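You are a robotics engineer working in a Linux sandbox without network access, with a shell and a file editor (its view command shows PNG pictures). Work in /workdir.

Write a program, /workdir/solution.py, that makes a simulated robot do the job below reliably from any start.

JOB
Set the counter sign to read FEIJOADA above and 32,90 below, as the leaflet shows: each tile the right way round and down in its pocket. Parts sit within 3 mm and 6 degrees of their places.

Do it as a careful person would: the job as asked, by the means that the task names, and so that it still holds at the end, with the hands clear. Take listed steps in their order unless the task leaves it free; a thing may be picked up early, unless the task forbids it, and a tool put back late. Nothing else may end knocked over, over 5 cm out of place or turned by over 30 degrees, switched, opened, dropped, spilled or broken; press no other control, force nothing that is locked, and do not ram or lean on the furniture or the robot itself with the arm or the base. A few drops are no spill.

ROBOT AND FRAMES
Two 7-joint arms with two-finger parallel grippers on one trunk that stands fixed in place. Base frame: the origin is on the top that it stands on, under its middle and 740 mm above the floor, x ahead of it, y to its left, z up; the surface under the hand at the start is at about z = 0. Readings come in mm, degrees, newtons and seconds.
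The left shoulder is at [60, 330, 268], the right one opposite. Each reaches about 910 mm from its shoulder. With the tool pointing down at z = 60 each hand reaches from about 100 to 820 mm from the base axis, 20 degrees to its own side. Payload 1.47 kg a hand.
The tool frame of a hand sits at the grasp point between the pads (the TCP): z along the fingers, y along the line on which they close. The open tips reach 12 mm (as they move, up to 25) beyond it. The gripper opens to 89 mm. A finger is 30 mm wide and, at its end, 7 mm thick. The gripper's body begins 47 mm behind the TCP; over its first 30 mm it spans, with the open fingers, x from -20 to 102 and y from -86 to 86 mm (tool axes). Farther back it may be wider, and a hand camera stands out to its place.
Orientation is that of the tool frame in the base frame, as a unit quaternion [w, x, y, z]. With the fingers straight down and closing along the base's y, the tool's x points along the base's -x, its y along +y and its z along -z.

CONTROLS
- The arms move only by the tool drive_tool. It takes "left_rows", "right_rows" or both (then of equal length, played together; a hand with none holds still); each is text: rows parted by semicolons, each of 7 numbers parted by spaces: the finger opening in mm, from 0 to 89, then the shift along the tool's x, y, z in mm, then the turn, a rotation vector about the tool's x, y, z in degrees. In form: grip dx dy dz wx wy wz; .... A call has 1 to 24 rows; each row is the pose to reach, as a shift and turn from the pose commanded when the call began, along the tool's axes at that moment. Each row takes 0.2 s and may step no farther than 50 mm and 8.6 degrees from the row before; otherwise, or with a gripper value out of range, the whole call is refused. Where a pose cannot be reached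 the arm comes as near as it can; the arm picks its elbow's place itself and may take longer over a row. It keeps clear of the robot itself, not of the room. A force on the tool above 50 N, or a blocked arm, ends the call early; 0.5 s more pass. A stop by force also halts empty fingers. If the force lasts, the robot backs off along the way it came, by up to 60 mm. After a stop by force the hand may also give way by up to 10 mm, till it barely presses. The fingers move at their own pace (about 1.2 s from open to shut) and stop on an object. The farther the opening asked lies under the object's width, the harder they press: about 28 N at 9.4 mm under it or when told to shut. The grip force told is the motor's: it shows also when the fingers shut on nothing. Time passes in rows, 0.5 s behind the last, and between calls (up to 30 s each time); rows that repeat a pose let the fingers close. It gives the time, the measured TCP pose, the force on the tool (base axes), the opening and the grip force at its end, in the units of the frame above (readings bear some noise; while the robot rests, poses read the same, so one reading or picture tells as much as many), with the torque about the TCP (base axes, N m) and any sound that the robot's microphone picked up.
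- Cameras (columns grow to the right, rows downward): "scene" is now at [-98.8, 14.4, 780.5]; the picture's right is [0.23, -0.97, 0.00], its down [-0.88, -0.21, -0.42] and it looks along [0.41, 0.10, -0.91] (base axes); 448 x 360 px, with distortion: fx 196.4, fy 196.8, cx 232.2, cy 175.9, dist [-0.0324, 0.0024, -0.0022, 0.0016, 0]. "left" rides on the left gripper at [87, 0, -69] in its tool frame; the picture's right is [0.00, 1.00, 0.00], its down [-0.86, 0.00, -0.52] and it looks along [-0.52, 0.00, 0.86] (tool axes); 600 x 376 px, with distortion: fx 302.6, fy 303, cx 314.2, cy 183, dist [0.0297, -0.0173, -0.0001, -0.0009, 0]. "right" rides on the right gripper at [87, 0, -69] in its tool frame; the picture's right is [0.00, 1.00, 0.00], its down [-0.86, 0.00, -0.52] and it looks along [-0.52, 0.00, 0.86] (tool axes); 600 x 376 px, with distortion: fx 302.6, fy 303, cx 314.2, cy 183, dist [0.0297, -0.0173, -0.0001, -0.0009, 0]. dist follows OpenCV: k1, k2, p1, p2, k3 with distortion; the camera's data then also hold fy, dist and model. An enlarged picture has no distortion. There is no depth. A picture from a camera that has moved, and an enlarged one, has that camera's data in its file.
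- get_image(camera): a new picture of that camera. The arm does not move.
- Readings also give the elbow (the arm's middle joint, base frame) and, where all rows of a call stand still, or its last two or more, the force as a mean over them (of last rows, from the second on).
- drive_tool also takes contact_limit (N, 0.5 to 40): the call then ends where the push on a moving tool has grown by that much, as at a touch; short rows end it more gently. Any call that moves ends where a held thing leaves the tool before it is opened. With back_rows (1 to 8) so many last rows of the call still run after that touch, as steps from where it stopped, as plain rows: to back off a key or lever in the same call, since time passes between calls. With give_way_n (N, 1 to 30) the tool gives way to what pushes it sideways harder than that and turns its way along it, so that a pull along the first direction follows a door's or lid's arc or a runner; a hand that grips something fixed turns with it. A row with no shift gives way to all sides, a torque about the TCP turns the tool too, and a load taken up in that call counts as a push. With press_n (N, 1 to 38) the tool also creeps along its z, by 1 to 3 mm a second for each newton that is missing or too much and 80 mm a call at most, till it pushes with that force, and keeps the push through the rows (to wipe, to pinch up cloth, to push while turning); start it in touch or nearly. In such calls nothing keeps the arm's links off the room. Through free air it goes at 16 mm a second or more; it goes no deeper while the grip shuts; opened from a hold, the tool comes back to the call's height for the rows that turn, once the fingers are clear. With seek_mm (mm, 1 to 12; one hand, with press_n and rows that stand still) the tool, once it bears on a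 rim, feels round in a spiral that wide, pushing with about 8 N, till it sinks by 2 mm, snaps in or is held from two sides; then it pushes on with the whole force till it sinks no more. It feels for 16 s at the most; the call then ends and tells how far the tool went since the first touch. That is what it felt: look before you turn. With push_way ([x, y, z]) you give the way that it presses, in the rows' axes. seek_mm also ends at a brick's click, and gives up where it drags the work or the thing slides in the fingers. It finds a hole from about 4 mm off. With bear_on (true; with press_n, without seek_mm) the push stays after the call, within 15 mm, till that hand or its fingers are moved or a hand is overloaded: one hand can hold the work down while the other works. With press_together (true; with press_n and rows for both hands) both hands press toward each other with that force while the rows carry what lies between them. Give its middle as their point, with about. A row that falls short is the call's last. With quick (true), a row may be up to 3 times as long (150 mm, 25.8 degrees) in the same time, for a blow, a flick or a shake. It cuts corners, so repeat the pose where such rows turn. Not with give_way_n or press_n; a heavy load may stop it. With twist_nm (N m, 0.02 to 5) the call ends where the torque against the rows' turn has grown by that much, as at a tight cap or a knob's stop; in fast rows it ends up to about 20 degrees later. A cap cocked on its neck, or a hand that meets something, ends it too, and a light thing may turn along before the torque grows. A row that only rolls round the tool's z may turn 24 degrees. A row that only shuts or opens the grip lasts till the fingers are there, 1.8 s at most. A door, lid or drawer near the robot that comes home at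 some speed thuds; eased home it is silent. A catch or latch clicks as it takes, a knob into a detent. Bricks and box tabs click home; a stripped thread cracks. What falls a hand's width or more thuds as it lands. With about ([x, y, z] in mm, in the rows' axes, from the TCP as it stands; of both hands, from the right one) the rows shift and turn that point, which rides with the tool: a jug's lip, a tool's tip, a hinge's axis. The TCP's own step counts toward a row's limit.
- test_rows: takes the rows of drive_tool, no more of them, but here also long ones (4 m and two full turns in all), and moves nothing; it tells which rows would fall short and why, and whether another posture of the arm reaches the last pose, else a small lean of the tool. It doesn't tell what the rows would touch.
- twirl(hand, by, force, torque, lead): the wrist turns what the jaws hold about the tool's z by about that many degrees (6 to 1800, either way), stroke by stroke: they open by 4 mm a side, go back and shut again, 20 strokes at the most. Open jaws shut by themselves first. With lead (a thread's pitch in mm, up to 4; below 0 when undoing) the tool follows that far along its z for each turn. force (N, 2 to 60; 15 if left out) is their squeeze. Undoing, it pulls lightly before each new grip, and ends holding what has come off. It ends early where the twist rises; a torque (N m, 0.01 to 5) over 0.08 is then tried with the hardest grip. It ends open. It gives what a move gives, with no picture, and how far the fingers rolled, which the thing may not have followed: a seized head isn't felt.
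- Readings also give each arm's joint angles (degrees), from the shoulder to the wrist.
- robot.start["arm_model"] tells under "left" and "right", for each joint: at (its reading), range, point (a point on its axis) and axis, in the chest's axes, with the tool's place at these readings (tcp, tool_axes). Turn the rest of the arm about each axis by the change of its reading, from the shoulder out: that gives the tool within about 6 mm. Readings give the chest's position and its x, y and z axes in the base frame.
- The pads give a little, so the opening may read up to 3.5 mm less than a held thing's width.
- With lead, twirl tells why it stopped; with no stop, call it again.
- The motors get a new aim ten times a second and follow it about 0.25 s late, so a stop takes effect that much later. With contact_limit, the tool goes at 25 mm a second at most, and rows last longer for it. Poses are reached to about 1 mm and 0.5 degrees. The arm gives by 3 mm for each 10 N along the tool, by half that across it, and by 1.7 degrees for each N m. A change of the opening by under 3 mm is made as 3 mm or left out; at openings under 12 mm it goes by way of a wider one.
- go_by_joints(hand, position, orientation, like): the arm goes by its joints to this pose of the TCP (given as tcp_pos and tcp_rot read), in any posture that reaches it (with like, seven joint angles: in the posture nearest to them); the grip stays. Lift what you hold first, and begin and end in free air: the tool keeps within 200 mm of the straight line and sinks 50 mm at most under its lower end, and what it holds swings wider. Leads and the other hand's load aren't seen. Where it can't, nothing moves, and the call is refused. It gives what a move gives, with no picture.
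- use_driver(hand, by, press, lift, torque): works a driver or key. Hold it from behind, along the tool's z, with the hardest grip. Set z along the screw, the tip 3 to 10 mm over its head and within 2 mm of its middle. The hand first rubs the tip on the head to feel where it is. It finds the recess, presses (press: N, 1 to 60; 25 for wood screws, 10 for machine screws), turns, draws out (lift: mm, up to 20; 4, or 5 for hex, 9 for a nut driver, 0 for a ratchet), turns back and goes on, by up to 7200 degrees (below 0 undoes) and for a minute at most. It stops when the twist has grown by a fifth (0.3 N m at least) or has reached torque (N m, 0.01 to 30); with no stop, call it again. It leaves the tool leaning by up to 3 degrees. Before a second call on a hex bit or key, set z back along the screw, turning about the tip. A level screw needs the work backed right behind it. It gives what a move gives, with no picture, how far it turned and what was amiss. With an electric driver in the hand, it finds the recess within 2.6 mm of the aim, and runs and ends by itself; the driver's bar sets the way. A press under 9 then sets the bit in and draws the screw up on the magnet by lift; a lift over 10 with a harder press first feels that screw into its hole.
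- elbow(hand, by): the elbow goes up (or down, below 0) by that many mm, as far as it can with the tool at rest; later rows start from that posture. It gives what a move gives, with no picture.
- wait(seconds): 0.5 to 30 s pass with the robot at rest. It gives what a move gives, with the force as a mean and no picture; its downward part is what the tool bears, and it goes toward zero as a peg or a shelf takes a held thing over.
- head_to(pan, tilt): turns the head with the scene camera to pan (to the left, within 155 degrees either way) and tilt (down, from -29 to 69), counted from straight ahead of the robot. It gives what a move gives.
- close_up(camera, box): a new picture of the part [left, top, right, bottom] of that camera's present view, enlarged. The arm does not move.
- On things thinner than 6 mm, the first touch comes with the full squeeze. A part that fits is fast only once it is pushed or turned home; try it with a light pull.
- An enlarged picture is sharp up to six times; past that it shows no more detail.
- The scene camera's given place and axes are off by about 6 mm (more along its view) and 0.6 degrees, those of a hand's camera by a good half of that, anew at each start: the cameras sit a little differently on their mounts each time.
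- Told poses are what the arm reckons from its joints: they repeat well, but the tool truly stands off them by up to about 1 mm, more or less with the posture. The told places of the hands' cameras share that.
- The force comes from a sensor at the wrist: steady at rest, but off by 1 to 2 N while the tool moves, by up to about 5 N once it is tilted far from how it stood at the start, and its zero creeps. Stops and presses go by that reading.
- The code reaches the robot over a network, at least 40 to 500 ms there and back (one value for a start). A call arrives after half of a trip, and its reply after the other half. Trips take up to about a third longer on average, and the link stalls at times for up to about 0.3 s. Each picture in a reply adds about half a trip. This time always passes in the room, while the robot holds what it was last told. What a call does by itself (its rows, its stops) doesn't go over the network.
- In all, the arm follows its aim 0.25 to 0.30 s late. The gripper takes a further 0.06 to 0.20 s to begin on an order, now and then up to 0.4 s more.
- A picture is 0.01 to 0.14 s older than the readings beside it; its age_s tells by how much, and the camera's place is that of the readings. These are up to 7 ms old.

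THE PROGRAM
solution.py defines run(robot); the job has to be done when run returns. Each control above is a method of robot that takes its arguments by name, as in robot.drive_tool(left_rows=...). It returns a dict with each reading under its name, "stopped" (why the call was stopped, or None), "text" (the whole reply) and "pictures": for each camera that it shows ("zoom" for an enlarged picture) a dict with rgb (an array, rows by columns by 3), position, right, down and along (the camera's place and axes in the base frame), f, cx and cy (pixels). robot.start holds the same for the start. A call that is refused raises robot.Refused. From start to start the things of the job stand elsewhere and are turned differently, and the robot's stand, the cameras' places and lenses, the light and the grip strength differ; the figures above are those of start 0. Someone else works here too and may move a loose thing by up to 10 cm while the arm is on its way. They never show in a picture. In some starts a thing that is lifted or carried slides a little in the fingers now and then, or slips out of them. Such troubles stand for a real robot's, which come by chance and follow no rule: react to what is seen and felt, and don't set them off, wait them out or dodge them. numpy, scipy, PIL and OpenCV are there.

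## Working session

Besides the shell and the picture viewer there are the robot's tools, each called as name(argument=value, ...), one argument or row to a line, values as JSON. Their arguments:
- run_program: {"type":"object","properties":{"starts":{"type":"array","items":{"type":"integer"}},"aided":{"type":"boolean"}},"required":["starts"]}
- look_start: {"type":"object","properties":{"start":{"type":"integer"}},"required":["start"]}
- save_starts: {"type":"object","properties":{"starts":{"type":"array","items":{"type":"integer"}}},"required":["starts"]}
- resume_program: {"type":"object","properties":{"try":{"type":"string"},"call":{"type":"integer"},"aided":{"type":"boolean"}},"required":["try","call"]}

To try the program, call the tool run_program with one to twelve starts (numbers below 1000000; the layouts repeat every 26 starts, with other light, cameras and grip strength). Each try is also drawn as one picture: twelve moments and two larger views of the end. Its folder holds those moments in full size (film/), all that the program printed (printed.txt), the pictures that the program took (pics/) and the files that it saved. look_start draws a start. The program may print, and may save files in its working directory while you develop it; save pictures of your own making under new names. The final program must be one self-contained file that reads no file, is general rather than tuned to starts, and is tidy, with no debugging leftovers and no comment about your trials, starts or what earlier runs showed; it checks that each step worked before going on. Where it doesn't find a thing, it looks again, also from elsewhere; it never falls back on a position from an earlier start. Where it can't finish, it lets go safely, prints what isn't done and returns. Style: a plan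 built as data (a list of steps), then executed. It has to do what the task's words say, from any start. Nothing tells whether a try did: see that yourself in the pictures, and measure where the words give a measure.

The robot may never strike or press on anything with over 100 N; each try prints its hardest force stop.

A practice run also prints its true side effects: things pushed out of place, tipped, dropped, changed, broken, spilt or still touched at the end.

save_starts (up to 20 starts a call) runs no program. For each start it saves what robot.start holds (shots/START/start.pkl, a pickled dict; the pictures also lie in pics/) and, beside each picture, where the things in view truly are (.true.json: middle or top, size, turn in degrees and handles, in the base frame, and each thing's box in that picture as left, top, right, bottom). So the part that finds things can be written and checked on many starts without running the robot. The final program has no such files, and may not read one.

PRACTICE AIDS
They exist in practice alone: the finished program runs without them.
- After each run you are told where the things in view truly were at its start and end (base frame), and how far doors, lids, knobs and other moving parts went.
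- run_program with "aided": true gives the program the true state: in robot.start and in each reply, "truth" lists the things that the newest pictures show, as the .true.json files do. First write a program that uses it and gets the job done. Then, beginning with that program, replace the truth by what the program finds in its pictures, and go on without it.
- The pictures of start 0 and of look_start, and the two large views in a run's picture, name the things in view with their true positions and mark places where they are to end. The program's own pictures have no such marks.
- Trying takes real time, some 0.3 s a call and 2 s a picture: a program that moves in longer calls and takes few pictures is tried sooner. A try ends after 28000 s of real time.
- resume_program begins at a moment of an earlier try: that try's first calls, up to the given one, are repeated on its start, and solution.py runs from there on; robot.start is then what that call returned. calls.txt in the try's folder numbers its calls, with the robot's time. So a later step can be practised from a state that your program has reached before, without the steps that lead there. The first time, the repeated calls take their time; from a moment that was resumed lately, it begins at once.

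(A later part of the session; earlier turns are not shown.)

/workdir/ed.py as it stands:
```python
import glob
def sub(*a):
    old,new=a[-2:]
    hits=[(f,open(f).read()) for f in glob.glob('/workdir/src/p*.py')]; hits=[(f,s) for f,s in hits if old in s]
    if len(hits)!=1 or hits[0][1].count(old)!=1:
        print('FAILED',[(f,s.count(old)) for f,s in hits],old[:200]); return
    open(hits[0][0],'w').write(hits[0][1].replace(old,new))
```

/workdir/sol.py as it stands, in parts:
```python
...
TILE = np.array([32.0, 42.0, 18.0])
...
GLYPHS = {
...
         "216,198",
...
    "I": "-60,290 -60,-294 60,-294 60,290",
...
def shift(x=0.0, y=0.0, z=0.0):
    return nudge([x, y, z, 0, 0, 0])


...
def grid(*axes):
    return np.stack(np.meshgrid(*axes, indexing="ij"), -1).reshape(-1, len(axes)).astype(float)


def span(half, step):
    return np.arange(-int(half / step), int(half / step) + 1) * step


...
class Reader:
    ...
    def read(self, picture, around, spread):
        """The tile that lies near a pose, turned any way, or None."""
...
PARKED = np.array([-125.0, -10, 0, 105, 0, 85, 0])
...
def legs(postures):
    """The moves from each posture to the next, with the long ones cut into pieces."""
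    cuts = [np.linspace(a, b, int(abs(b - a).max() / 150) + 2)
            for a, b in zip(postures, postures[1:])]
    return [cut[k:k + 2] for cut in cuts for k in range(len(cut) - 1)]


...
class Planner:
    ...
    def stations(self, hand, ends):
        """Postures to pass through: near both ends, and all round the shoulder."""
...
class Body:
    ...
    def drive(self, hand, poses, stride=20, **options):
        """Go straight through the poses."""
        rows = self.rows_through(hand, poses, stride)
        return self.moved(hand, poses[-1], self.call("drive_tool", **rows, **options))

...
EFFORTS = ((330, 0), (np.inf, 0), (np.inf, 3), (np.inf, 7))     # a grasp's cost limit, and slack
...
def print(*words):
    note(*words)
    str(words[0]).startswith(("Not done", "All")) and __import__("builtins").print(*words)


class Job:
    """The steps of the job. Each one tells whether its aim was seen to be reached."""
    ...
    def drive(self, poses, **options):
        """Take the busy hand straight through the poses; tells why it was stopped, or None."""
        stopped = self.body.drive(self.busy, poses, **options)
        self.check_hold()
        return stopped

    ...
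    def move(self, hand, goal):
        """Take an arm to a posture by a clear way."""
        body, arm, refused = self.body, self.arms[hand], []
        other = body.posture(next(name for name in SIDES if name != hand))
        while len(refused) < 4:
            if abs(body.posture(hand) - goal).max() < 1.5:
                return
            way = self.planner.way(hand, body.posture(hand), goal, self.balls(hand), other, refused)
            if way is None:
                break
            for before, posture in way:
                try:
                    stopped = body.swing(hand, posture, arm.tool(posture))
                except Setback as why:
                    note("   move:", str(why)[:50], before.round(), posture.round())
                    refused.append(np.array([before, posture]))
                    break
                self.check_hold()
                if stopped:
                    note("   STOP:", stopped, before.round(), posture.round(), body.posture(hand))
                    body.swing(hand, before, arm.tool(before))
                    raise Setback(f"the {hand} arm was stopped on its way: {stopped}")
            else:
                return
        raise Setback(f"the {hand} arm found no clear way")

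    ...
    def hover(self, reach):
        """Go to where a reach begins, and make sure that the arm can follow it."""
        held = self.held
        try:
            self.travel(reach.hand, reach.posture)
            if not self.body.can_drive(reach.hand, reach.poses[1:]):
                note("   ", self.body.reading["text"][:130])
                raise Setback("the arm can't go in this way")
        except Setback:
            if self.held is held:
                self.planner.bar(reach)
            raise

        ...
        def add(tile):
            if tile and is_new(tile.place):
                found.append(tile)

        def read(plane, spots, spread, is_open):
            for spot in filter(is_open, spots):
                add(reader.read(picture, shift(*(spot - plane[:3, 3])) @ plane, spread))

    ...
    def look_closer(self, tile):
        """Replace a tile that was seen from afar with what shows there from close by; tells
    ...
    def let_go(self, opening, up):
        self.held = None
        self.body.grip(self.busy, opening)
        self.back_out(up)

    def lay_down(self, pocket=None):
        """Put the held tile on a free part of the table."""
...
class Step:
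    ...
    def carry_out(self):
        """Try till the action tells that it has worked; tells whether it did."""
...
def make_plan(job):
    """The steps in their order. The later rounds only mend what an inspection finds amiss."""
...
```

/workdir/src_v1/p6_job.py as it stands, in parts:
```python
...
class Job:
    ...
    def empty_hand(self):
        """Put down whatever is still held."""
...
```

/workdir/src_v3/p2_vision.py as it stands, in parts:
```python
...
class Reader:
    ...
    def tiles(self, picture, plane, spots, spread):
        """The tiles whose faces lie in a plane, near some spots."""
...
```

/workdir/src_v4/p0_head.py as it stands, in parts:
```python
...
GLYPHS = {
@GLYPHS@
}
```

```bash
cd /workdir; cat > /tmp/e.py <<'E'
from ed import sub
sub('''The hand cameras find the sign and read the tiles. Each tile is then gripped by its top and
bottom edge, measured in the hand, felt into its pocket and looked at again. A tile that cannot
go straight to its pocket is first laid down on a free part of the table.
''','''The cameras find the sign and read the tiles. Each tile is then gripped by two opposite edges,
measured in the hand, felt into its pocket and looked at again. A tile that cannot go straight to
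its pocket is first drawn into the open or laid down on a free part of the table; one that has
fallen is searched for and, where it has tumbled, turned face up again by quarter turns.
''')
sub('''        for limit, scene.slack in EFFORTS[pocket in self.cramped:]:
            if scene.slack and self.look_closer(tile):
                return None
''','''        for limit, slack in EFFORTS[1:] if pocket in self.cramped else EFFORTS:
            if slack and self.look_closer(tile):
                return None
            scene.slack = slack
''')
sub('''    def withdraw(self):
        """Put down what is still held, and take the hand away."""
        if self.held:
            self.lay_down()
        self.move(self.busy, PARKED)
        return True
''','''    def empty_hand(self):
        """Lay down what is still held."""
        if self.held:
            self.lay_down()
        return True

    def withdraw(self):
        """Take the hand away. A tile that found no free place is set on what lies below it."""
        if self.held:
            pose, opening = self.body.pose(self.busy), self.held[1].opening
            self.drive([shift(z=-pose[2, 3]) @ pose], stride=30, contact_limit=5)
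            self.let_go(opening, Z)
        self.move(self.busy, PARKED)
        return True
''')
sub('''        scene = self.scene
        if self.held:
            self.lay_down()
        if scene.seated - self.inspected:''','''        scene = self.scene
        self.empty_hand()
        if scene.seated - self.inspected:''')
sub('''    return looking + 3 * (setting + [Step("inspect the sign", job.inspect)])


def run(robot):
    job = Job(robot)
    try:
        for step in make_plan(job):
            if not step.carry_out() and step.needed:
                print(f"Not done: {step.name}.")
                break
    finally:
        if not Step("withdraw", job.withdraw, tries=4).carry_out():
            print("Not done: the hand could not be emptied and withdrawn.")
''','''    closing = [Step("empty the hand", job.empty_hand, always=True),
               Step("withdraw", job.withdraw, needed=True, always=True)]
    return looking + 3 * (setting + [Step("inspect the sign", job.inspect)]) + closing


def run(robot):
    job, halted = Job(robot), False
    for step in make_plan(job):
        if (step.always or not halted) and not step.carry_out() and step.needed:
            print(f"Not done: {step.name}.")
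            halted = True
''')
sub('''    needed: bool = False        # nothing more can be done without it
''','''    needed: bool = False        # the job can't go on without it
    always: bool = False        # it is carried out even where the job can't go on
''')
sub('''        points = grid(np.arange(-60, self.wall - 20, 30), self.face[1, 3] + span(660, 30), [TILE[2]])
''','''        xs, ys = np.arange(-60, self.wall - 20, 30), self.face[1, 3] + span(660, 30)
        points = grid(xs, ys, [TILE[2]])
''')
sub('''            if any(abs(leg - move).max() < 12 for leg in legs(stations[[a, b]]) for move in refused):
''','''            if any(abs(leg - bad).max() < 12 for leg in legs(stations[[a, b]]) for bad in refused):
''')
sub('''        return points + 0.6 * normals - np.outer(np.where(near, TILE[2], self.RAISED), Z), normals''','''        depths = np.where(near, TILE[2], self.RAISED)
        return points + 0.6 * normals - np.outer(depths, Z), normals''')
E
PYTHONPATH=. python3 /tmp/e.py
cat > build.py <<'E'
import glob,sys,ast,re
s=''.join(open(f).read() for f in sorted(glob.glob('/workdir/src/p*.py')))
s=s.replace('@GLYPHS@\n',open('/workdir/src/glyph_block.txt').read())
open('/workdir/sol.py','w').write(s)
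def strip(s):
    lines=s.split('\n'); drop=set()
    def is_note(n): return isinstance(n,ast.Expr) and any(isinstance(c,ast.Call) and getattr(c.func,'id','')=='note' for c in ast.walk(n))
    for n in ast.walk(ast.parse(s)):
        if isinstance(n,ast.FunctionDef) and n.name in('note','print'): drop|=set(range(n.lineno-1,n.end_lineno+2))
        elif is_note(n) or isinstance(n,ast.If) and all(map(is_note,n.body)) and not n.orelse or isinstance(n,ast.Assign) and getattr(n.targets[0],'id','')=='new':
            drop|=set(range(n.lineno-1,n.end_lineno))
    s='\n'.join(l for i,l in enumerate(lines) if i not in drop)
    s=s.replace('''                except Setback as why:
                    refused''','''                except Setback:
                    refused''')
    return s.rstrip()+'\n'
if len(sys.argv)>1:
    for f in sys.argv[1:]:
        if f=='final': s=strip(s)
        elif f!='logged': s+='\n\n'+open(f).read()
    open('/workdir/solution.py','w').write(s)
E
python3 build.py final; python3 -c "import solution"; grep -nE "note\(|__import__|open\(" solution.py; awk 'length>100{print FILENAME": "FNR": "length}' solution.py | head; wc solution.py
python3 - <<'E'
import ast,re
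s=open('/workdir/solution.py').read(); t=ast.parse(s)
names=set()
for n in ast.walk(t):
    if isinstance(n,(ast.FunctionDef,ast.ClassDef)): names.add(n.name)
    if isinstance(n,ast.Name) and isinstance(n.ctx,ast.Store): names.add(n.id)
    if isinstance(n,ast.Attribute) and isinstance(n.ctx,ast.Store): names.add(n.attr)
    if isinstance(n,ast.alias): names.add(n.asname or n.name)
print([n for n in names if len(re.findall(r'\b'+n+r'\b',s))<2])
for f in ast.walk(t):
    if isinstance(f,ast.FunctionDef):
        st={n.id for n in ast.walk(f) if isinstance(n,ast.Name) and isinstance(n.ctx,ast.Store)}|{a.arg for a in f.args.args}
        ld={n.id for n in ast.walk(f) if isinstance(n,ast.Name) and isinstance(n.ctx,ast.Load)}
        if st-ld-{'_'}: print(f.name,st-ld-{'_'})
E
```

```text
594:                if picture.sharpness(pose[:3, 3]) > 0.6 and is_open(pose[:3, 3]):
 1865 10755 90893 solution.py
['run']
spots {'self'}
```

```bash
cd /workdir; cat > /tmp/e.py <<'E'
from ed import sub
sub('''    def spots(self, picture, plane, half):''','''    @staticmethod
    def spots(picture, plane, half):''')
sub("except (Setback, ValueError, cv2.error) as why:","except (Setback, ValueError, IndexError, cv2.error) as why:")
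E
PYTHONPATH=. python3 /tmp/e.py; python3 build.py final; cp -r src src_v5; python3 -c "import solution"; diff sol.py solution.py | grep '^>' ; sed -n '/^SHOVE/,/def check_hold/p' solution.py | head -30; sed -n '/^class Step/,$p' solution.py; sed -n 20,40p solution.py | cut -c1-110
```

```text
>                 except Setback:
SHOVE = (120, 120, 45)      # how far the sign may have been moved and turned between two looks
EFFORTS = ((330, 0), (np.inf, 0), (np.inf, 3), (np.inf, 7))     # a grasp's cost limit, and slack


class Job:
    """The steps of the job. Each one tells whether its aim was seen to be reached."""

    def __init__(self, robot):
        self.body, self.scene, self.reader = Body(robot), Scene(), Reader()
        self.arms = {hand: Arm(robot.start, hand) for hand in SIDES}
        self.planner = Planner(self.arms, self.scene)
        self.busy = "left"          # the hand in use; the other one is parked
        self.held = None            # the tile in that hand, and its grasp
        self.hint = None            # where a tile was last lost
        self.located = False        # the whole sign was seen since a tile was last lowered
        self.cramped = set()        # the pockets whose tiles had no easy grasp
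        self.inspected = set()      # the pockets seen to be right since a tile was last touched

    # Getting about.

    def balls(self, hand):
        load = self.held[1].load if self.held and hand == self.busy else None
        return hand_balls(self.body.gap(hand), load)

    def check_hold(self):
class Step:
    name: str
    action: callable
    arguments: tuple = ()
    tries: int = 3
    needed: bool = False        # the job can't go on without it
    always: bool = False        # it is carried out even where the job can't go on

    def carry_out(self):
        """Try till the action tells that it has worked; tells whether it did."""
        for _ in range(self.tries):
            try:
                if self.action(*self.arguments):
                    return True
            except (Setback, ValueError, IndexError, cv2.error) as why:
                print(f"{self.name}: {why}")
            except Impasse as why:
                print(f"{self.name}: {why}")
                break
        return False


def make_plan(job):
    """The steps in their order. The later rounds only mend what an inspection finds amiss."""
    looking = [Step("clear the view", job.clear_view, needed=True),
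               Step("find the sign", job.survey, needed=True)]
    looking += [Step(f"calibrate the {hand} camera", job.calibrate, (hand,))
                for hand in ("right", "left")]
    setting = [Step(f"set the {glyph}", job.set_tile, (pocket,), tries=20)
               for pocket, glyph in enumerate(TEXT)]
    closing = [Step("empty the hand", job.empty_hand, always=True),
               Step("withdraw", job.withdraw, needed=True, always=True)]
    return looking + 3 * (setting + [Step("inspect the sign", job.inspect)]) + closing


def run(robot):
    job, halted = Job(robot), False
    for step in make_plan(job):
        if (step.always or not halted) and not step.carry_out() and step.needed:
            print(f"Not done: {step.name}.")
            halted = True
    missing = [glyph for pocket, glyph in enumerate(TEXT) if pocket not in job.scene.seated]
    print(f"Not done: {', '.join(missing)} not set." if missing else "All tiles are set.")

TEXT = "FEIJOADA3290"
TILE = np.array([32.0, 42.0, 18.0])
POCKET = np.array([32.8, 42.8, 6.0])
POCKETS = [(40.0 * i - 140.0, 22.0) for i in range(8)] + [(u, -50.0) for u in (-40, 0, 56, 96)]
SIGN_HALF, SIGN_HEIGHT, SIGN_SLOPE = (180.0, 93.0), 48.4, 15.0
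SHEET_WIDTH, SHEET_LENGTH, SHEET_SLOPE, LEAFLET_DEPTH = 420.0, 304.0, 60.0, 193.0
EITHER_WAY_UP = "IO0"

# Outlines of the characters about the middle of a tile, in twentieths of a millimetre.
GLYPHS = {
    "F": "216,292 -214,292 -214,-292 -94,-292 -94,-80 206,-80 206,16 -96,16 -90,164 -90,198 "
         "216,198",
    "E": "-230,295 -230,-291 232,-291 232,-196 -110,-196 -110,-44 190,-44 190,54 -110,54 -110,196 "
         "214,196 214,295",
    "I": "-60,290 -60,-294 60,-294 60,290",
    "J": "193,291 -24,293 -36,287 -36,199 76,193 76,-138 68,-160 42,-190 -6,-195 -50,-178 "
         "-68,-152 -82,-114 -195,-128 -192,-168 -164,-225 -116,-269 -36,-293 30,-293 76,-283 "
         "138,-253 176,-205 197,-132 197,263",
    "O": "-34,293 -76,283 -116,267 -144,245 -184,200 -209,150 -223,100 -233,-36 -215,-128 "
         "-198,-176 -144,-243 -112,-265 -64,-285 26,-293 98,-273 136,-247 196,-176 223,-92 "
```

run_program(
  starts=[52,53,54,55,56,57,58,59,60,61,62,63],
)

```text
start 52: the program ran to its end; ended at 815 s after 457 calls; force stops 0; side effects: none; picture: runs/026_start52/film.png
truly, at the start (base frame, mm): letter f tile middle [427.0, -250.0, 9.0], turned 137.0 degrees; letter e tile middle [144.0, -142.0, 9.0], turned 133.0 degrees; letter i tile middle [406.0, 511.0, 9.0], turned -89.0 degrees; letter j tile middle [268.0, 357.0, 9.0], turned -74.0 degrees; letter o tile middle [204.0, -203.0, 9.0], turned -5.0 degrees; letter d tile middle [384.0, -382.0, 9.0], turned -142.0 degrees; letter a tile middle [168.0, -317.0, 9.0], turned -77.0 degrees; figure three tile middle [189.0, 331.0, 9.0], turned 149.0 degrees; figure two tile middle [316.0, -125.0, 9.0], turned -145.0 degrees; figure nine tile middle [101.0, -251.0, 9.0], turned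 -82.0 degrees; figure zero tile middle [285.0, 633.0, 9.0], turned 93.0 degrees; sign leaflet middle [516.0, 33.0, 133.0], turned -93.0 degrees; counter sign middle [256.0, 100.0, 36.0], turned -90.0 degrees; letter r tile middle [370.0, 350.0, 9.0], turned -93.0 degrees
truly, at the end (base frame, mm): letter f tile middle [277.0, 239.0, 57.0], turned -90.0 degrees; letter e tile middle [276.0, 200.0, 56.0], turned -90.0 degrees; letter i tile middle [276.0, 160.0, 56.0], turned -90.0 degrees; letter j tile middle [276.0, 119.0, 56.0], turned -90.0 degrees; letter o tile middle [277.0, 80.0, 57.0], turned 90.0 degrees; letter a tile middle [277.0, -40.0, 57.0], turned -90.0 degrees; letter d tile middle [277.0, 0.0, 57.0], turned -90.0 degrees; letter a tile middle [276.0, 40.0, 56.0], turned -90.0 degrees; figure three tile middle [207.0, 140.0, 38.0], turned -90.0 degrees; figure two tile middle [207.0, 100.0, 38.0], turned -90.0 degrees; figure nine tile middle [208.0, 43.0, 38.0], turned -90.0 degrees; figure zero tile middle [208.0, 4.0, 38.0], turned 90.0 degrees
the right arm found no clear way
the left arm found no clear way
the right arm found no clear way
the right arm found no clear way
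the left arm found no clear way
All tiles are set.

start 53: the program ran to its end; ended at 8 s after 6 calls; force stops 0; side effects: none; picture: runs/026_start53/film.png
truly, at the start (base frame, mm): letter f tile middle [457.0, -174.0, 9.0], turned 110.0 degrees; letter e tile middle [255.0, -38.0, 9.0], turned -76.0 degrees; letter i tile middle [463.0, 603.0, 9.0], turned -57.0 degrees; letter j tile middle [282.0, 496.0, 9.0], turned 92.0 degrees; letter o tile middle [369.0, -8.0, 9.0], turned -37.0 degrees; letter a tile middle [200.0, 592.0, 9.0], turned 82.0 degrees; letter d tile middle [338.0, -165.0, 9.0], turned -69.0 degrees; letter a tile middle [294.0, -246.0, 9.0], turned 171.0 degrees; figure two tile middle [297.0, -94.0, 9.0], turned -92.0 degrees; figure nine tile middle [113.0, 49.0, 9.0], turned -29.0 degrees; figure zero tile middle [298.0, 783.0, 9.0], turned 15.0 degrees; letter r tile middle [420.0, 500.0, 9.0], turned -93.0 degrees; sign leaflet middle [566.0, 132.0, 133.0], turned -90.0 degrees; counter sign middle [306.0, 250.0, 36.0], turned -90.0 degrees; figure five tile middle [335.0, 580.0, 9.0], turned -83.0 degrees
truly, at the end (base frame, mm): letter f tile middle [457.0, -174.0, 9.0], turned 110.0 degrees; letter e tile middle [255.0, -38.0, 9.0], turned -76.0 degrees; letter i tile middle [463.0, 603.0, 9.0], turned -57.0 degrees; letter j tile middle [282.0, 496.0, 9.0], turned 92.0 degrees; letter o tile middle [369.0, -8.0, 9.0], turned -37.0 degrees; letter a tile middle [200.0, 592.0, 9.0], turned 82.0 degrees; letter d tile middle [338.0, -165.0, 9.0], turned -69.0 degrees; letter a tile middle [294.0, -246.0, 9.0], turned 171.0 degrees; figure two tile middle [297.0, -94.0, 9.0], turned -92.0 degrees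; figure nine tile middle [113.0, 49.0, 9.0], turned -29.0 degrees; figure zero tile middle [298.0, 783.0, 9.0], turned 15.0 degrees; letter r tile middle [420.0, 500.0, 9.0], turned -93.0 degrees; counter sign middle [306.0, 250.0, 36.0], turned -90.0 degrees; figure five tile middle [335.0, 580.0, 9.0], turned -83.0 degrees; sign leaflet middle [566.0, 132.0, 133.0], turned -90.0 degrees
clear the view: the left arm found no clear way
clear the view: the left arm found no clear way
clear the view: the left arm found no clear way
Not done: clear the view.
withdraw: the left arm found no clear way
withdraw: the left arm found no clear way
withdraw: the left arm found no clear way
Not done: withdraw.
Not done: F, E, I, J, O, A, D, A, 3, 2, 9, 0 not set.

start 54: the program ran to its end; ended at 657 s after 394 calls; force stops 0; side effects: none; picture: runs/026_start54/film.png
truly, at the start (base frame, mm): letter f tile middle [453.0, -297.0, 9.0], turned 148.0 degrees; letter e tile middle [120.0, -137.0, 9.0], turned 172.0 degrees; letter i tile middle [494.0, 454.0, 9.0], turned -139.0 degrees; letter j tile middle [310.0, 351.0, 9.0], turned -83.0 degrees; letter o tile middle [361.0, -138.0, 9.0], turned 84.0 degrees; letter d tile middle [256.0, -283.0, 9.0], turned 134.0 degrees; letter a tile middle [105.0, -244.0, 9.0], turned -60.0 degrees; figure three tile middle [176.0, 349.0, 9.0], turned -98.0 degrees; figure two tile middle [333.0, -208.0, 9.0], turned 9.0 degrees; figure nine tile middle [265.0, -198.0, 9.0], turned -78.0 degrees; figure zero tile middle [247.0, 582.0, 9.0], turned -124.0 degrees; sign leaflet middle [590.0, 26.0, 133.0], turned -81.0 degrees; counter sign middle [306.0, 100.0, 36.0], turned -90.0 degrees; letter r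 tile middle [420.0, 350.0, 9.0], turned -93.0 degrees; figure five tile middle [335.0, 430.0, 9.0], turned -83.0 degrees
truly, at the end (base frame, mm): letter f tile middle [326.0, 240.0, 56.0], turned -90.0 degrees; letter e tile middle [326.0, 200.0, 56.0], turned -90.0 degrees; letter i tile middle [326.0, 160.0, 56.0], turned -90.0 degrees; letter j tile middle [326.0, 120.0, 56.0], turned -90.0 degrees; letter o tile middle [326.0, 80.0, 56.0], turned 90.0 degrees; letter a tile middle [327.0, -40.0, 57.0], turned -90.0 degrees; letter d tile middle [327.0, 0.0, 57.0], turned -90.0 degrees; letter a tile middle [327.0, 40.0, 57.0], turned -90.0 degrees; figure three tile middle [257.0, 140.0, 38.0], turned -90.0 degrees; figure two tile middle [257.0, 100.0, 38.0], turned -90.0 degrees; figure nine tile middle [257.0, 43.0, 38.0], turned -90.0 degrees; figure zero tile middle [257.0, 4.0, 38.0], turned 90.0 degrees
the left arm found no clear way
the right arm found no clear way
the right arm found no clear way
set the A: the tile needs another grasp
All tiles are set.

start 55: the program ran to its end; ended at 667 s after 357 calls; force stops 0; side effects: none; picture: runs/026_start55/film.png
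truly, at the start (base frame, mm): letter f tile middle [455.0, -197.0, 9.0], turned 33.0 degrees; letter e tile middle [174.0, -146.0, 9.0], turned 110.0 degrees; letter i tile middle [551.0, 439.0, 9.0], turned -48.0 degrees; letter j tile middle [216.0, 384.0, 9.0], turned 90.0 degrees; letter o tile middle [285.0, -104.0, 9.0], turned -95.0 degrees; letter d tile middle [528.0, -252.0, 9.0], turned -103.0 degrees; letter a tile middle [343.0, -307.0, 9.0], turned 142.0 degrees; figure three tile middle [247.0, 478.0, 9.0], turned 157.0 degrees; figure two tile middle [384.0, -188.0, 9.0], turned -179.0 degrees; figure nine tile middle [267.0, -246.0, 9.0], turned -85.0 degrees; figure zero tile middle [348.0, 548.0, 9.0], turned -87.0 degrees; counter sign middle [306.0, 150.0, 36.0], turned -90.0 degrees; sign leaflet middle [606.0, 132.0, 133.0], turned -79.0 degrees; letter r tile middle [420.0, 400.0, 9.0], turned -93.0 degrees
truly, at the end (base frame, mm): letter f tile middle [327.0, 289.0, 57.0], turned -90.0 degrees; letter e tile middle [326.0, 250.0, 56.0], turned -90.0 degrees; letter i tile middle [327.0, 210.0, 57.0], turned 90.0 degrees; letter j tile middle [326.0, 170.0, 57.0], turned -90.0 degrees; letter o tile middle [326.0, 130.0, 56.0], turned -90.0 degrees; letter a tile middle [326.0, 89.0, 56.0], turned -90.0 degrees; letter d tile middle [327.0, 50.0, 57.0], turned -90.0 degrees; letter a tile middle [327.0, 10.0, 57.0], turned -90.0 degrees; figure three tile middle [257.0, 190.0, 38.0], turned -90.0 degrees; figure two tile middle [258.0, 149.0, 38.0], turned -90.0 degrees; figure nine tile middle [257.0, 94.0, 38.0], turned -90.0 degrees; figure zero tile middle [258.0, 54.0, 38.0], turned -90.0 degrees
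All tiles are set.

start 56: the program ran to its end; ended at 645 s after 386 calls; force stops 0; side effects: none; picture: runs/026_start56/film.png
truly, at the start (base frame, mm): letter f tile middle [524.0, -288.0, 9.0], turned -129.0 degrees; letter e tile middle [132.0, -101.0, 9.0], turned 105.0 degrees; letter i tile middle [564.0, 317.0, 9.0], turned -5.0 degrees; letter j tile middle [243.0, 308.0, 9.0], turned -96.0 degrees; letter o tile middle [358.0, -223.0, 9.0], turned -63.0 degrees; letter a tile middle [328.0, 315.0, 9.0], turned -168.0 degrees; letter d tile middle [350.0, -471.0, 9.0], turned -121.0 degrees; figure three tile middle [124.0, 208.0, 9.0], turned 130.0 degrees; figure two tile middle [400.0, -320.0, 9.0], turned 173.0 degrees; figure nine tile middle [275.0, -227.0, 9.0], turned -86.0 degrees; figure zero tile middle [502.0, 441.0, 9.0], turned -110.0 degrees; sign leaflet middle [575.0, -18.0, 133.0], turned -92.0 degrees; counter sign middle [306.0, 50.0, 36.0], turned -90.0 degrees; letter r tile middle [420.0, 300.0, 9.0], turned -93.0 degrees
truly, at the end (base frame, mm): letter f tile middle [327.0, 190.0, 57.0], turned -90.0 degrees; letter e tile middle [327.0, 150.0, 57.0], turned -90.0 degrees; letter i tile middle [326.0, 110.0, 56.0], turned -90.0 degrees; letter j tile middle [327.0, 70.0, 57.0], turned -90.0 degrees; letter o tile middle [326.0, 30.0, 56.0], turned 90.0 degrees; letter a tile middle [326.0, -90.0, 56.0], turned -90.0 degrees; letter d tile middle [326.0, -50.0, 56.0], turned -90.0 degrees; letter a tile middle [326.0, -10.0, 57.0], turned -90.0 degrees; figure three tile middle [257.0, 90.0, 38.0], turned -90.0 degrees; figure two tile middle [257.0, 50.0, 38.0], turned -90.0 degrees;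 figure nine tile middle [257.0, -6.0, 38.0], turned -90.0 degrees; figure zero tile middle [257.0, -46.0, 38.0], turned -90.0 degrees
set the 3: the fingers did not get hold of the tile
All tiles are set.

start 57: the program ran to its end; ended at 749 s after 398 calls; force stops 0; side effects: none; picture: runs/026_start57/film.png
truly, at the start (base frame, mm): letter f tile middle [328.0, -108.0, 9.0], turned -41.0 degrees; letter e tile middle [-2.0, 104.0, 9.0], turned -129.0 degrees; letter i tile middle [459.0, 652.0, 9.0], turned 105.0 degrees; letter j tile middle [156.0, 547.0, 9.0], turned 19.0 degrees; letter o tile middle [313.0, 68.0, 9.0], turned -118.0 degrees; letter a tile middle [137.0, 636.0, 9.0], turned -133.0 degrees; letter d tile middle [197.0, -68.0, 9.0], turned 97.0 degrees; letter a tile middle [129.0, -170.0, 9.0], turned -93.0 degrees; figure three tile middle [103.0, 425.0, 9.0], turned -8.0 degrees; figure two tile middle [299.0, -40.0, 9.0], turned -34.0 degrees; figure nine tile middle [80.0, -108.0, 9.0], turned 6.0 degrees; figure zero tile middle [370.0, 736.0, 9.0], turned 49.0 degrees; letter p tile middle [200.0, 710.0, 9.0], turned -100.0 degrees; sign leaflet middle [562.0, 264.0, 133.0], turned -86.0 degrees; figure five tile middle [285.0, 630.0, 9.0], turned -83.0 degrees; counter sign middle [256.0, 300.0, 36.0], turned -90.0 degrees
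truly, at the end (base frame, mm): letter f tile middle [277.0, 439.0, 57.0], turned -90.0 degrees; letter e tile middle [276.0, 400.0, 56.0], turned -90.0 degrees; letter i tile middle [276.0, 360.0, 56.0], turned 90.0 degrees; letter j tile middle [276.0, 320.0, 56.0], turned -90.0 degrees; letter o tile middle [276.0, 280.0, 56.0], turned -90.0 degrees; letter a tile middle [277.0, 240.0, 57.0], turned -90.0 degrees; letter d tile middle [276.0, 200.0, 56.0], turned -90.0 degrees; letter a tile middle [276.0, 160.0, 57.0], turned -90.0 degrees; figure three tile middle [208.0, 339.0, 38.0], turned -90.0 degrees; figure two tile middle [207.0, 300.0, 38.0], turned -90.0 degrees; figure nine tile middle [207.0, 244.0, 38.0], turned -90.0 degrees; figure zero tile middle [207.0, 204.0, 38.0], turned 90.0 degrees
the right arm found no clear way
All tiles are set.

start 58: the program ran to its end; ended at 999 s after 472 calls; force stops 0; side effects: none; picture: runs/026_start58/film.png
truly, at the start (base frame, mm): letter f tile middle [440.0, -286.0, 9.0], turned 17.0 degrees; letter i tile middle [512.0, 323.0, 9.0], turned 160.0 degrees; letter j tile middle [202.0, 235.0, 9.0], turned -25.0 degrees; letter o tile middle [273.0, -224.0, 9.0], turned -121.0 degrees; letter a tile middle [44.0, 234.0, 9.0], turned 75.0 degrees; letter d tile middle [202.0, -442.0, 9.0], turned 105.0 degrees; figure three tile middle [134.0, 222.0, 9.0], turned 54.0 degrees; figure two tile middle [372.0, -321.0, 9.0], turned 63.0 degrees; figure nine tile middle [183.0, -257.0, 9.0], turned -111.0 degrees; figure zero tile middle [437.0, 444.0, 9.0], turned -52.0 degrees; sign leaflet middle [560.0, -18.0, 133.0], turned -84.0 degrees; counter sign middle [256.0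, 0.0, 36.0], turned -90.0 degrees; letter r tile middle [370.0, 250.0, 9.0], turned -93.0 degrees
truly, at the end (base frame, mm): letter f tile middle [277.0, 140.0, 57.0], turned -90.0 degrees; letter e tile middle [277.0, 100.0, 57.0], turned -90.0 degrees; letter i tile middle [277.0, 60.0, 57.0], turned 90.0 degrees; letter j tile middle [276.0, 20.0, 56.0], turned -90.0 degrees; letter o tile middle [276.0, -20.0, 57.0], turned 90.0 degrees; letter a tile middle [276.0, -60.0, 56.0], turned -90.0 degrees; letter d tile middle [276.0, -100.0, 56.0], turned -90.0 degrees; letter a tile middle [277.0, -140.0, 57.0], turned -90.0 degrees; figure three tile middle [207.0, 40.0, 38.0], turned -90.0 degrees; figure two tile middle [207.0, 0.0, 38.0], turned -90.0 degrees; figure nine tile middle [207.0, -56.0, 38.0], turned -90.0 degrees; figure zero tile middle [207.0, -96.0, 38.0], turned 90.0 degrees
the right arm found no clear way
the left arm found no clear way
the left arm found no clear way
the right arm found no clear way
the right arm found no clear way
the left arm found no clear way
the right arm found no clear way
the left arm found no clear way
the left arm found no clear way
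the right arm found no clear way
All tiles are set.

start 59: the program ran to its end; ended at 719 s after 396 calls; force stops 0; side effects: none; picture: runs/026_start59/film.png
truly, at the start (base frame, mm): letter f tile middle [477.0, -77.0, 9.0], turned 72.0 degrees; letter e tile middle [213.0, -123.0, 9.0], turned 140.0 degrees; letter i tile middle [500.0, 561.0, 9.0], turned 63.0 degrees; letter j tile middle [224.0, 517.0, 9.0], turned -128.0 degrees; letter o tile middle [372.0, -2.0, 9.0], turned -156.0 degrees; letter a tile middle [356.0, 520.0, 9.0], turned -91.0 degrees; letter d tile middle [479.0, -249.0, 9.0], turned 74.0 degrees; letter a tile middle [164.0, -218.0, 9.0], turned 93.0 degrees; figure two tile middle [312.0, -87.0, 9.0], turned 39.0 degrees; figure nine tile middle [251.0, 32.0, 9.0], turned -70.0 degrees; figure zero tile middle [413.0, 597.0, 9.0], turned -88.0 degrees; counter sign middle [306.0, 250.0, 36.0], turned -90.0 degrees; sign leaflet middle [556.0, 247.0, 133.0], turned -86.0 degrees
truly, at the end (base frame, mm): letter f tile middle [327.0, 390.0, 57.0], turned -90.0 degrees; letter e tile middle [327.0, 350.0, 57.0], turned -90.0 degrees; letter i tile middle [327.0, 310.0, 57.0], turned -90.0 degrees; letter j tile middle [326.0, 270.0, 56.0], turned -90.0 degrees; letter o tile middle [327.0, 230.0, 57.0], turned 90.0 degrees; letter a tile middle [326.0, 110.0, 57.0], turned -90.0 degrees; letter d tile middle [327.0, 150.0, 57.0], turned -90.0 degrees; letter a tile middle [326.0, 190.0, 56.0], turned -90.0 degrees; figure three tile middle [257.0, 290.0, 38.0], turned -90.0 degrees; figure two tile middle [258.0, 250.0, 38.0], turned -90.0 degrees; figure nine tile middle [257.0, 194.0, 38.0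], turned -90.0 degrees; figure zero tile middle [257.0, 153.0, 38.0], turned 90.0 degrees
set the I: the fingers did not get hold of the tile
set the I: the tile needs another grasp
set the 2: the left arm found no clear way
All tiles are set.

start 60: the program ran to its end; ended at 694 s after 394 calls; force stops 0; side effects: none; picture: runs/026_start60/film.png
truly, at the start (base frame, mm): letter f tile middle [483.0, -256.0, 9.0], turned 42.0 degrees; letter e tile middle [176.0, -148.0, 9.0], turned -159.0 degrees; letter i tile middle [449.0, 383.0, 9.0], turned 44.0 degrees; letter j tile middle [348.0, 230.0, 9.0], turned -174.0 degrees; letter o tile middle [303.0, -237.0, 9.0], turned -148.0 degrees; letter a tile middle [176.0, 317.0, 9.0], turned 36.0 degrees; letter d tile middle [196.0, -238.0, 9.0], turned -178.0 degrees; letter a tile middle [77.0, -243.0, 9.0], turned -26.0 degrees; figure three tile middle [268.0, 238.0, 9.0], turned -28.0 degrees; figure two tile middle [439.0, -326.0, 9.0], turned -172.0 degrees; figure nine tile middle [252.0, -308.0, 9.0], turned 148.0 degrees; figure zero tile middle [355.0, 433.0, 9.0], turned 62.0 degrees; sign leaflet middle [580.0, 32.0, 133.0], turned -85.0 degrees; counter sign middle [306.0, 0.0, 36.0], turned -90.0 degrees; letter r tile middle [420.0, 250.0, 9.0], turned -93.0 degrees; figure five tile middle [335.0, 330.0, 9.0], turned -83.0 degrees
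truly, at the end (base frame, mm): letter f tile middle [326.0, 140.0, 56.0], turned -90.0 degrees; letter e tile middle [327.0, 100.0, 57.0], turned -90.0 degrees; letter i tile middle [326.0, 60.0, 57.0], turned 90.0 degrees; letter j tile middle [326.0, 20.0, 57.0], turned -90.0 degrees; letter o tile middle [327.0, -21.0, 57.0], turned 90.0 degrees; letter a tile middle [326.0, -60.0, 57.0], turned -90.0 degrees; letter d tile middle [326.0, -100.0, 56.0], turned -90.0 degrees; letter a tile middle [327.0, -140.0, 57.0], turned -90.0 degrees; figure three tile middle [257.0, 40.0, 38.0], turned -90.0 degrees; figure two tile middle [258.0, 0.0, 38.0], turned -90.0 degrees; figure nine tile middle [257.0, -56.0, 38.0], turned -90.0 degrees; figure zero tile middle [257.0, -96.0, 38.0], turned 90.0 degrees
the left arm found no clear way
set the A: the fingers did not get hold of the tile
All tiles are set.

start 61: the program ran to its end; ended at 877 s after 460 calls; force stops 0; side effects: none; picture: runs/026_start61/film.png
truly, at the start (base frame, mm): letter f tile middle [423.0, -507.0, 9.0], turned 99.0 degrees; letter e tile middle [176.0, -332.0, 9.0], turned 93.0 degrees; letter i tile middle [557.0, 221.0, 9.0], turned 168.0 degrees; letter j tile middle [266.0, 125.0, 9.0], turned 62.0 degrees; letter o tile middle [314.0, -357.0, 9.0], turned -4.0 degrees; letter a tile middle [70.0, 116.0, 9.0], turned 148.0 degrees; letter d tile middle [254.0, -571.0, 9.0], turned 53.0 degrees; letter a tile middle [74.0, -485.0, 9.0], turned -114.0 degrees; figure three tile middle [109.0, 2.0, 9.0], turned -41.0 degrees; figure two tile middle [338.0, -476.0, 9.0], turned -150.0 degrees; figure nine tile middle [230.0, -405.0, 9.0], turned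 24.0 degrees; figure zero tile middle [380.0, 289.0, 9.0], turned 5.0 degrees; sign leaflet middle [538.0, -193.0, 133.0], turned -106.0 degrees; letter r tile middle [370.0, 150.0, 9.0], turned -93.0 degrees; counter sign middle [256.0, -100.0, 36.0], turned -90.0 degrees; figure five tile middle [285.0, 230.0, 9.0], turned -83.0 degrees
truly, at the end (base frame, mm): letter f tile middle [276.0, 40.0, 56.0], turned -90.0 degrees; letter e tile middle [276.0, 0.0, 56.0], turned -90.0 degrees; letter i tile middle [276.0, -40.0, 56.0], turned 90.0 degrees; letter j tile middle [276.0, -80.0, 56.0], turned -90.0 degrees; letter o tile middle [276.0, -120.0, 56.0], turned 90.0 degrees; letter a tile middle [277.0, -160.0, 57.0], turned -90.0 degrees; letter d tile middle [276.0, -200.0, 56.0], turned -90.0 degrees; letter a tile middle [277.0, -240.0, 57.0], turned -90.0 degrees; figure three tile middle [207.0, -60.0, 38.0], turned -90.0 degrees; figure two tile middle [207.0, -100.0, 38.0], turned -90.0 degrees; figure nine tile middle [207.0, -156.0, 38.0], turned -90.0 degrees; figure zero tile middle [207.0, -196.0, 38.0], turned -90.0 degrees
the left arm found no clear way
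set the J: the J slipped out of the fingers
set the A: the A slipped out of the fingers
All tiles are set.

start 62: the program ran to its end; ended at 664 s after 355 calls; force stops 0; side effects: none; picture: runs/026_start62/film.png
truly, at the start (base frame, mm): letter f tile middle [462.0, -196.0, 9.0], turned -116.0 degrees; letter e tile middle [144.0, -17.0, 9.0], turned 70.0 degrees; letter i tile middle [493.0, 513.0, 9.0], turned -131.0 degrees; letter j tile middle [346.0, 397.0, 9.0], turned 8.0 degrees; letter o tile middle [402.0, -81.0, 9.0], turned 170.0 degrees; letter d tile middle [271.0, -288.0, 9.0], turned -65.0 degrees; letter a tile middle [240.0, -218.0, 9.0], turned 98.0 degrees; figure three tile middle [181.0, 412.0, 9.0], turned -51.0 degrees; figure two tile middle [315.0, -136.0, 9.0], turned 23.0 degrees; figure nine tile middle [111.0, -219.0, 9.0], turned -56.0 degrees; figure zero tile middle [355.0, 641.0, 9.0], turned 94.0 degrees; counter sign middle [306.0, 150.0, 36.0], turned -90.0 degrees; sign leaflet middle [597.0, 165.0, 133.0], turned -81.0 degrees; letter r tile middle [420.0, 400.0, 9.0], turned -93.0 degrees
truly, at the end (base frame, mm): letter f tile middle [326.0, 290.0, 56.0], turned -90.0 degrees; letter e tile middle [326.0, 250.0, 56.0], turned -90.0 degrees; letter i tile middle [326.0, 210.0, 57.0], turned -90.0 degrees; letter j tile middle [327.0, 170.0, 57.0], turned -90.0 degrees; letter o tile middle [327.0, 130.0, 57.0], turned -90.0 degrees; letter a tile middle [327.0, 90.0, 57.0], turned -90.0 degrees; letter d tile middle [327.0, 50.0, 57.0], turned -90.0 degrees; letter a tile middle [327.0, 10.0, 57.0], turned -90.0 degrees; figure three tile middle [257.0, 190.0, 38.0], turned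 -90.0 degrees; figure two tile middle [257.0, 150.0, 38.0], turned -90.0 degrees; figure nine tile middle [257.0, 94.0, 38.0], turned -90.0 degrees; figure zero tile middle [257.0, 54.0, 38.0], turned -90.0 degrees
All tiles are set.

start 63: the program ran to its end; ended at 606 s after 359 calls; force stops 0; side effects: none; picture: runs/026_start63/film.png
truly, at the start (base frame, mm): letter f tile middle [444.0, -129.0, 9.0], turned -78.0 degrees; letter e tile middle [210.0, -71.0, 9.0], turned -1.0 degrees; letter i tile middle [570.0, 481.0, 9.0], turned -26.0 degrees; letter j tile middle [351.0, 413.0, 9.0], turned -78.0 degrees; letter o tile middle [286.0, -96.0, 9.0], turned -176.0 degrees; letter d tile middle [346.0, -224.0, 9.0], turned 90.0 degrees; letter a tile middle [179.0, -295.0, 9.0], turned -135.0 degrees; figure three tile middle [231.0, 380.0, 9.0], turned -147.0 degrees; figure two tile middle [352.0, -123.0, 9.0], turned -85.0 degrees; figure nine tile middle [202.0, -187.0, 9.0], turned -15.0 degrees; figure zero tile middle [237.0, 497.0, 9.0], turned 94.0 degrees; counter sign middle [306.0, 150.0, 36.0], turned -90.0 degrees; sign leaflet middle [607.0, 130.0, 133.0], turned -96.0 degrees; letter r tile middle [420.0, 400.0, 9.0], turned -93.0 degrees
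truly, at the end (base frame, mm): letter f tile middle [326.0, 290.0, 56.0], turned -90.0 degrees; letter e tile middle [326.0, 250.0, 57.0], turned -91.0 degrees; letter i tile middle [326.0, 210.0, 56.0], turned 90.0 degrees; letter j tile middle [326.0, 170.0, 56.0], turned -90.0 degrees; letter o tile middle [326.0, 130.0, 56.0], turned 90.0 degrees; letter a tile middle [327.0, 90.0, 57.0], turned -90.0 degrees; letter d tile middle [326.0, 50.0, 56.0], turned -90.0 degrees; letter a tile middle [327.0, 10.0, 57.0], turned -90.0 degrees; figure three tile middle [257.0, 190.0, 38.0], turned -90.0 degrees; figure two tile middle [257.0, 150.0, 38.0], turned -90.0 degrees; figure nine tile middle [257.0, 94.0, 38.0], turned -90.0 degrees; figure zero tile middle [257.0, 54.0, 38.0], turned 90.0 degrees
All tiles are set.
```

```bash
cd /workdir; cat runs/026_start53/calls.txt; ls shots | tr '\n' ' '
```

```text
1 1.6 s drive_tool
2 3.2 s drive_tool
3 4.3 s drive_tool
4 5.4 s drive_tool
5 6.6 s drive_tool
6 7.7 s drive_tool
0 1 10 11 12 13 14 15 16 17 18 19 2 20 21 22 23 24 25 3 4 5 6 7 8 9 
```

View /workdir/runs/026_start53/film.png

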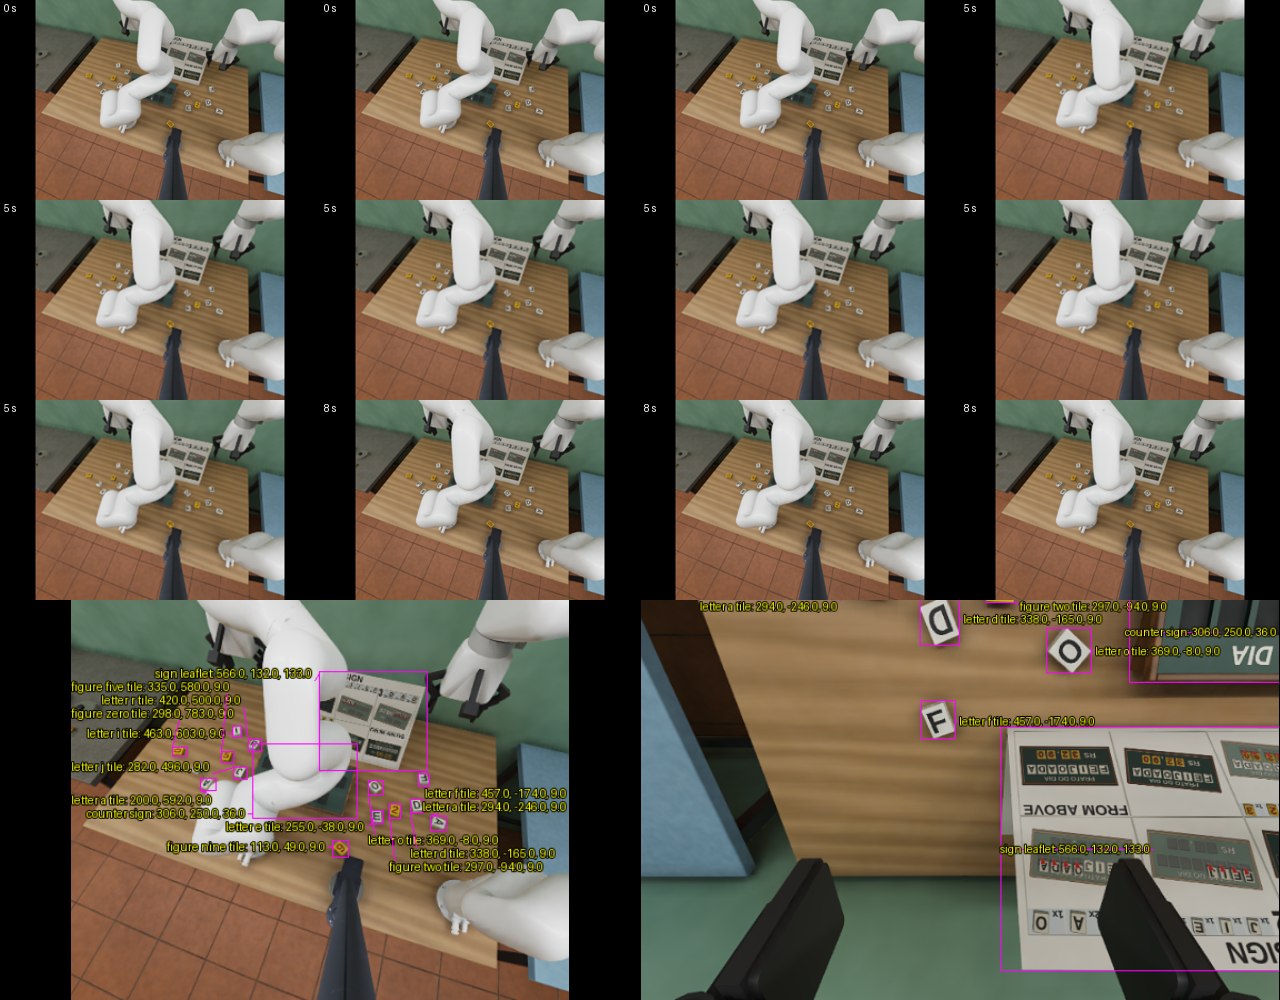

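save_starts(
  starts=[53,1001,1002,1003,1004,1005,1006,1007,1008,1009,1010,1011,1012,1013,1014,1015,1016,1017,1018,1019],
)

```text
shots/53: start.pkl, pics/000_scene.true.json, pics/000_right.true.json, pics/000_left.true.json
shots/1001: start.pkl, pics/000_scene.true.json, pics/000_right.true.json, pics/000_left.true.json
shots/1002: start.pkl, pics/000_scene.true.json, pics/000_right.true.json, pics/000_left.true.json
shots/1003: start.pkl, pics/000_scene.true.json, pics/000_right.true.json, pics/000_left.true.json
shots/1004: start.pkl, pics/000_scene.true.json, pics/000_right.true.json, pics/000_left.true.json
shots/1005: start.pkl, pics/000_scene.true.json, pics/000_right.true.json, pics/000_left.true.json
shots/1006: start.pkl, pics/000_scene.true.json, pics/000_right.true.json, pics/000_left.true.json
shots/1007: start.pkl, pics/000_scene.true.json, pics/000_right.true.json, pics/000_left.true.json
shots/1008: start.pkl, pics/000_scene.true.json, pics/000_right.true.json, pics/000_left.true.json
shots/1009: start.pkl, pics/000_scene.true.json, pics/000_right.true.json, pics/000_left.true.json
shots/1010: start.pkl, pics/000_scene.true.json, pics/000_right.true.json, pics/000_left.true.json
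shots/1011: start.pkl, pics/000_scene.true.json, pics/000_right.true.json, pics/000_left.true.json
shots/1012: start.pkl, pics/000_scene.true.json, pics/000_right.true.json, pics/000_left.true.json
shots/1013: start.pkl, pics/000_scene.true.json, pics/000_right.true.json, pics/000_left.true.json
shots/1014: start.pkl, pics/000_scene.true.json, pics/000_right.true.json, pics/000_left.true.json
shots/1015: start.pkl, pics/000_scene.true.json, pics/000_right.true.json, pics/000_left.true.json
shots/1016: start.pkl, pics/000_scene.true.json, pics/000_right.true.json, pics/000_left.true.json
shots/1017: start.pkl, pics/000_scene.true.json, pics/000_right.true.json, pics/000_left.true.json
shots/1018: start.pkl, pics/000_scene.true.json, pics/000_right.true.json, pics/000_left.true.json
shots/1019: start.pkl, pics/000_scene.true.json, pics/000_right.true.json, pics/000_left.true.json
```

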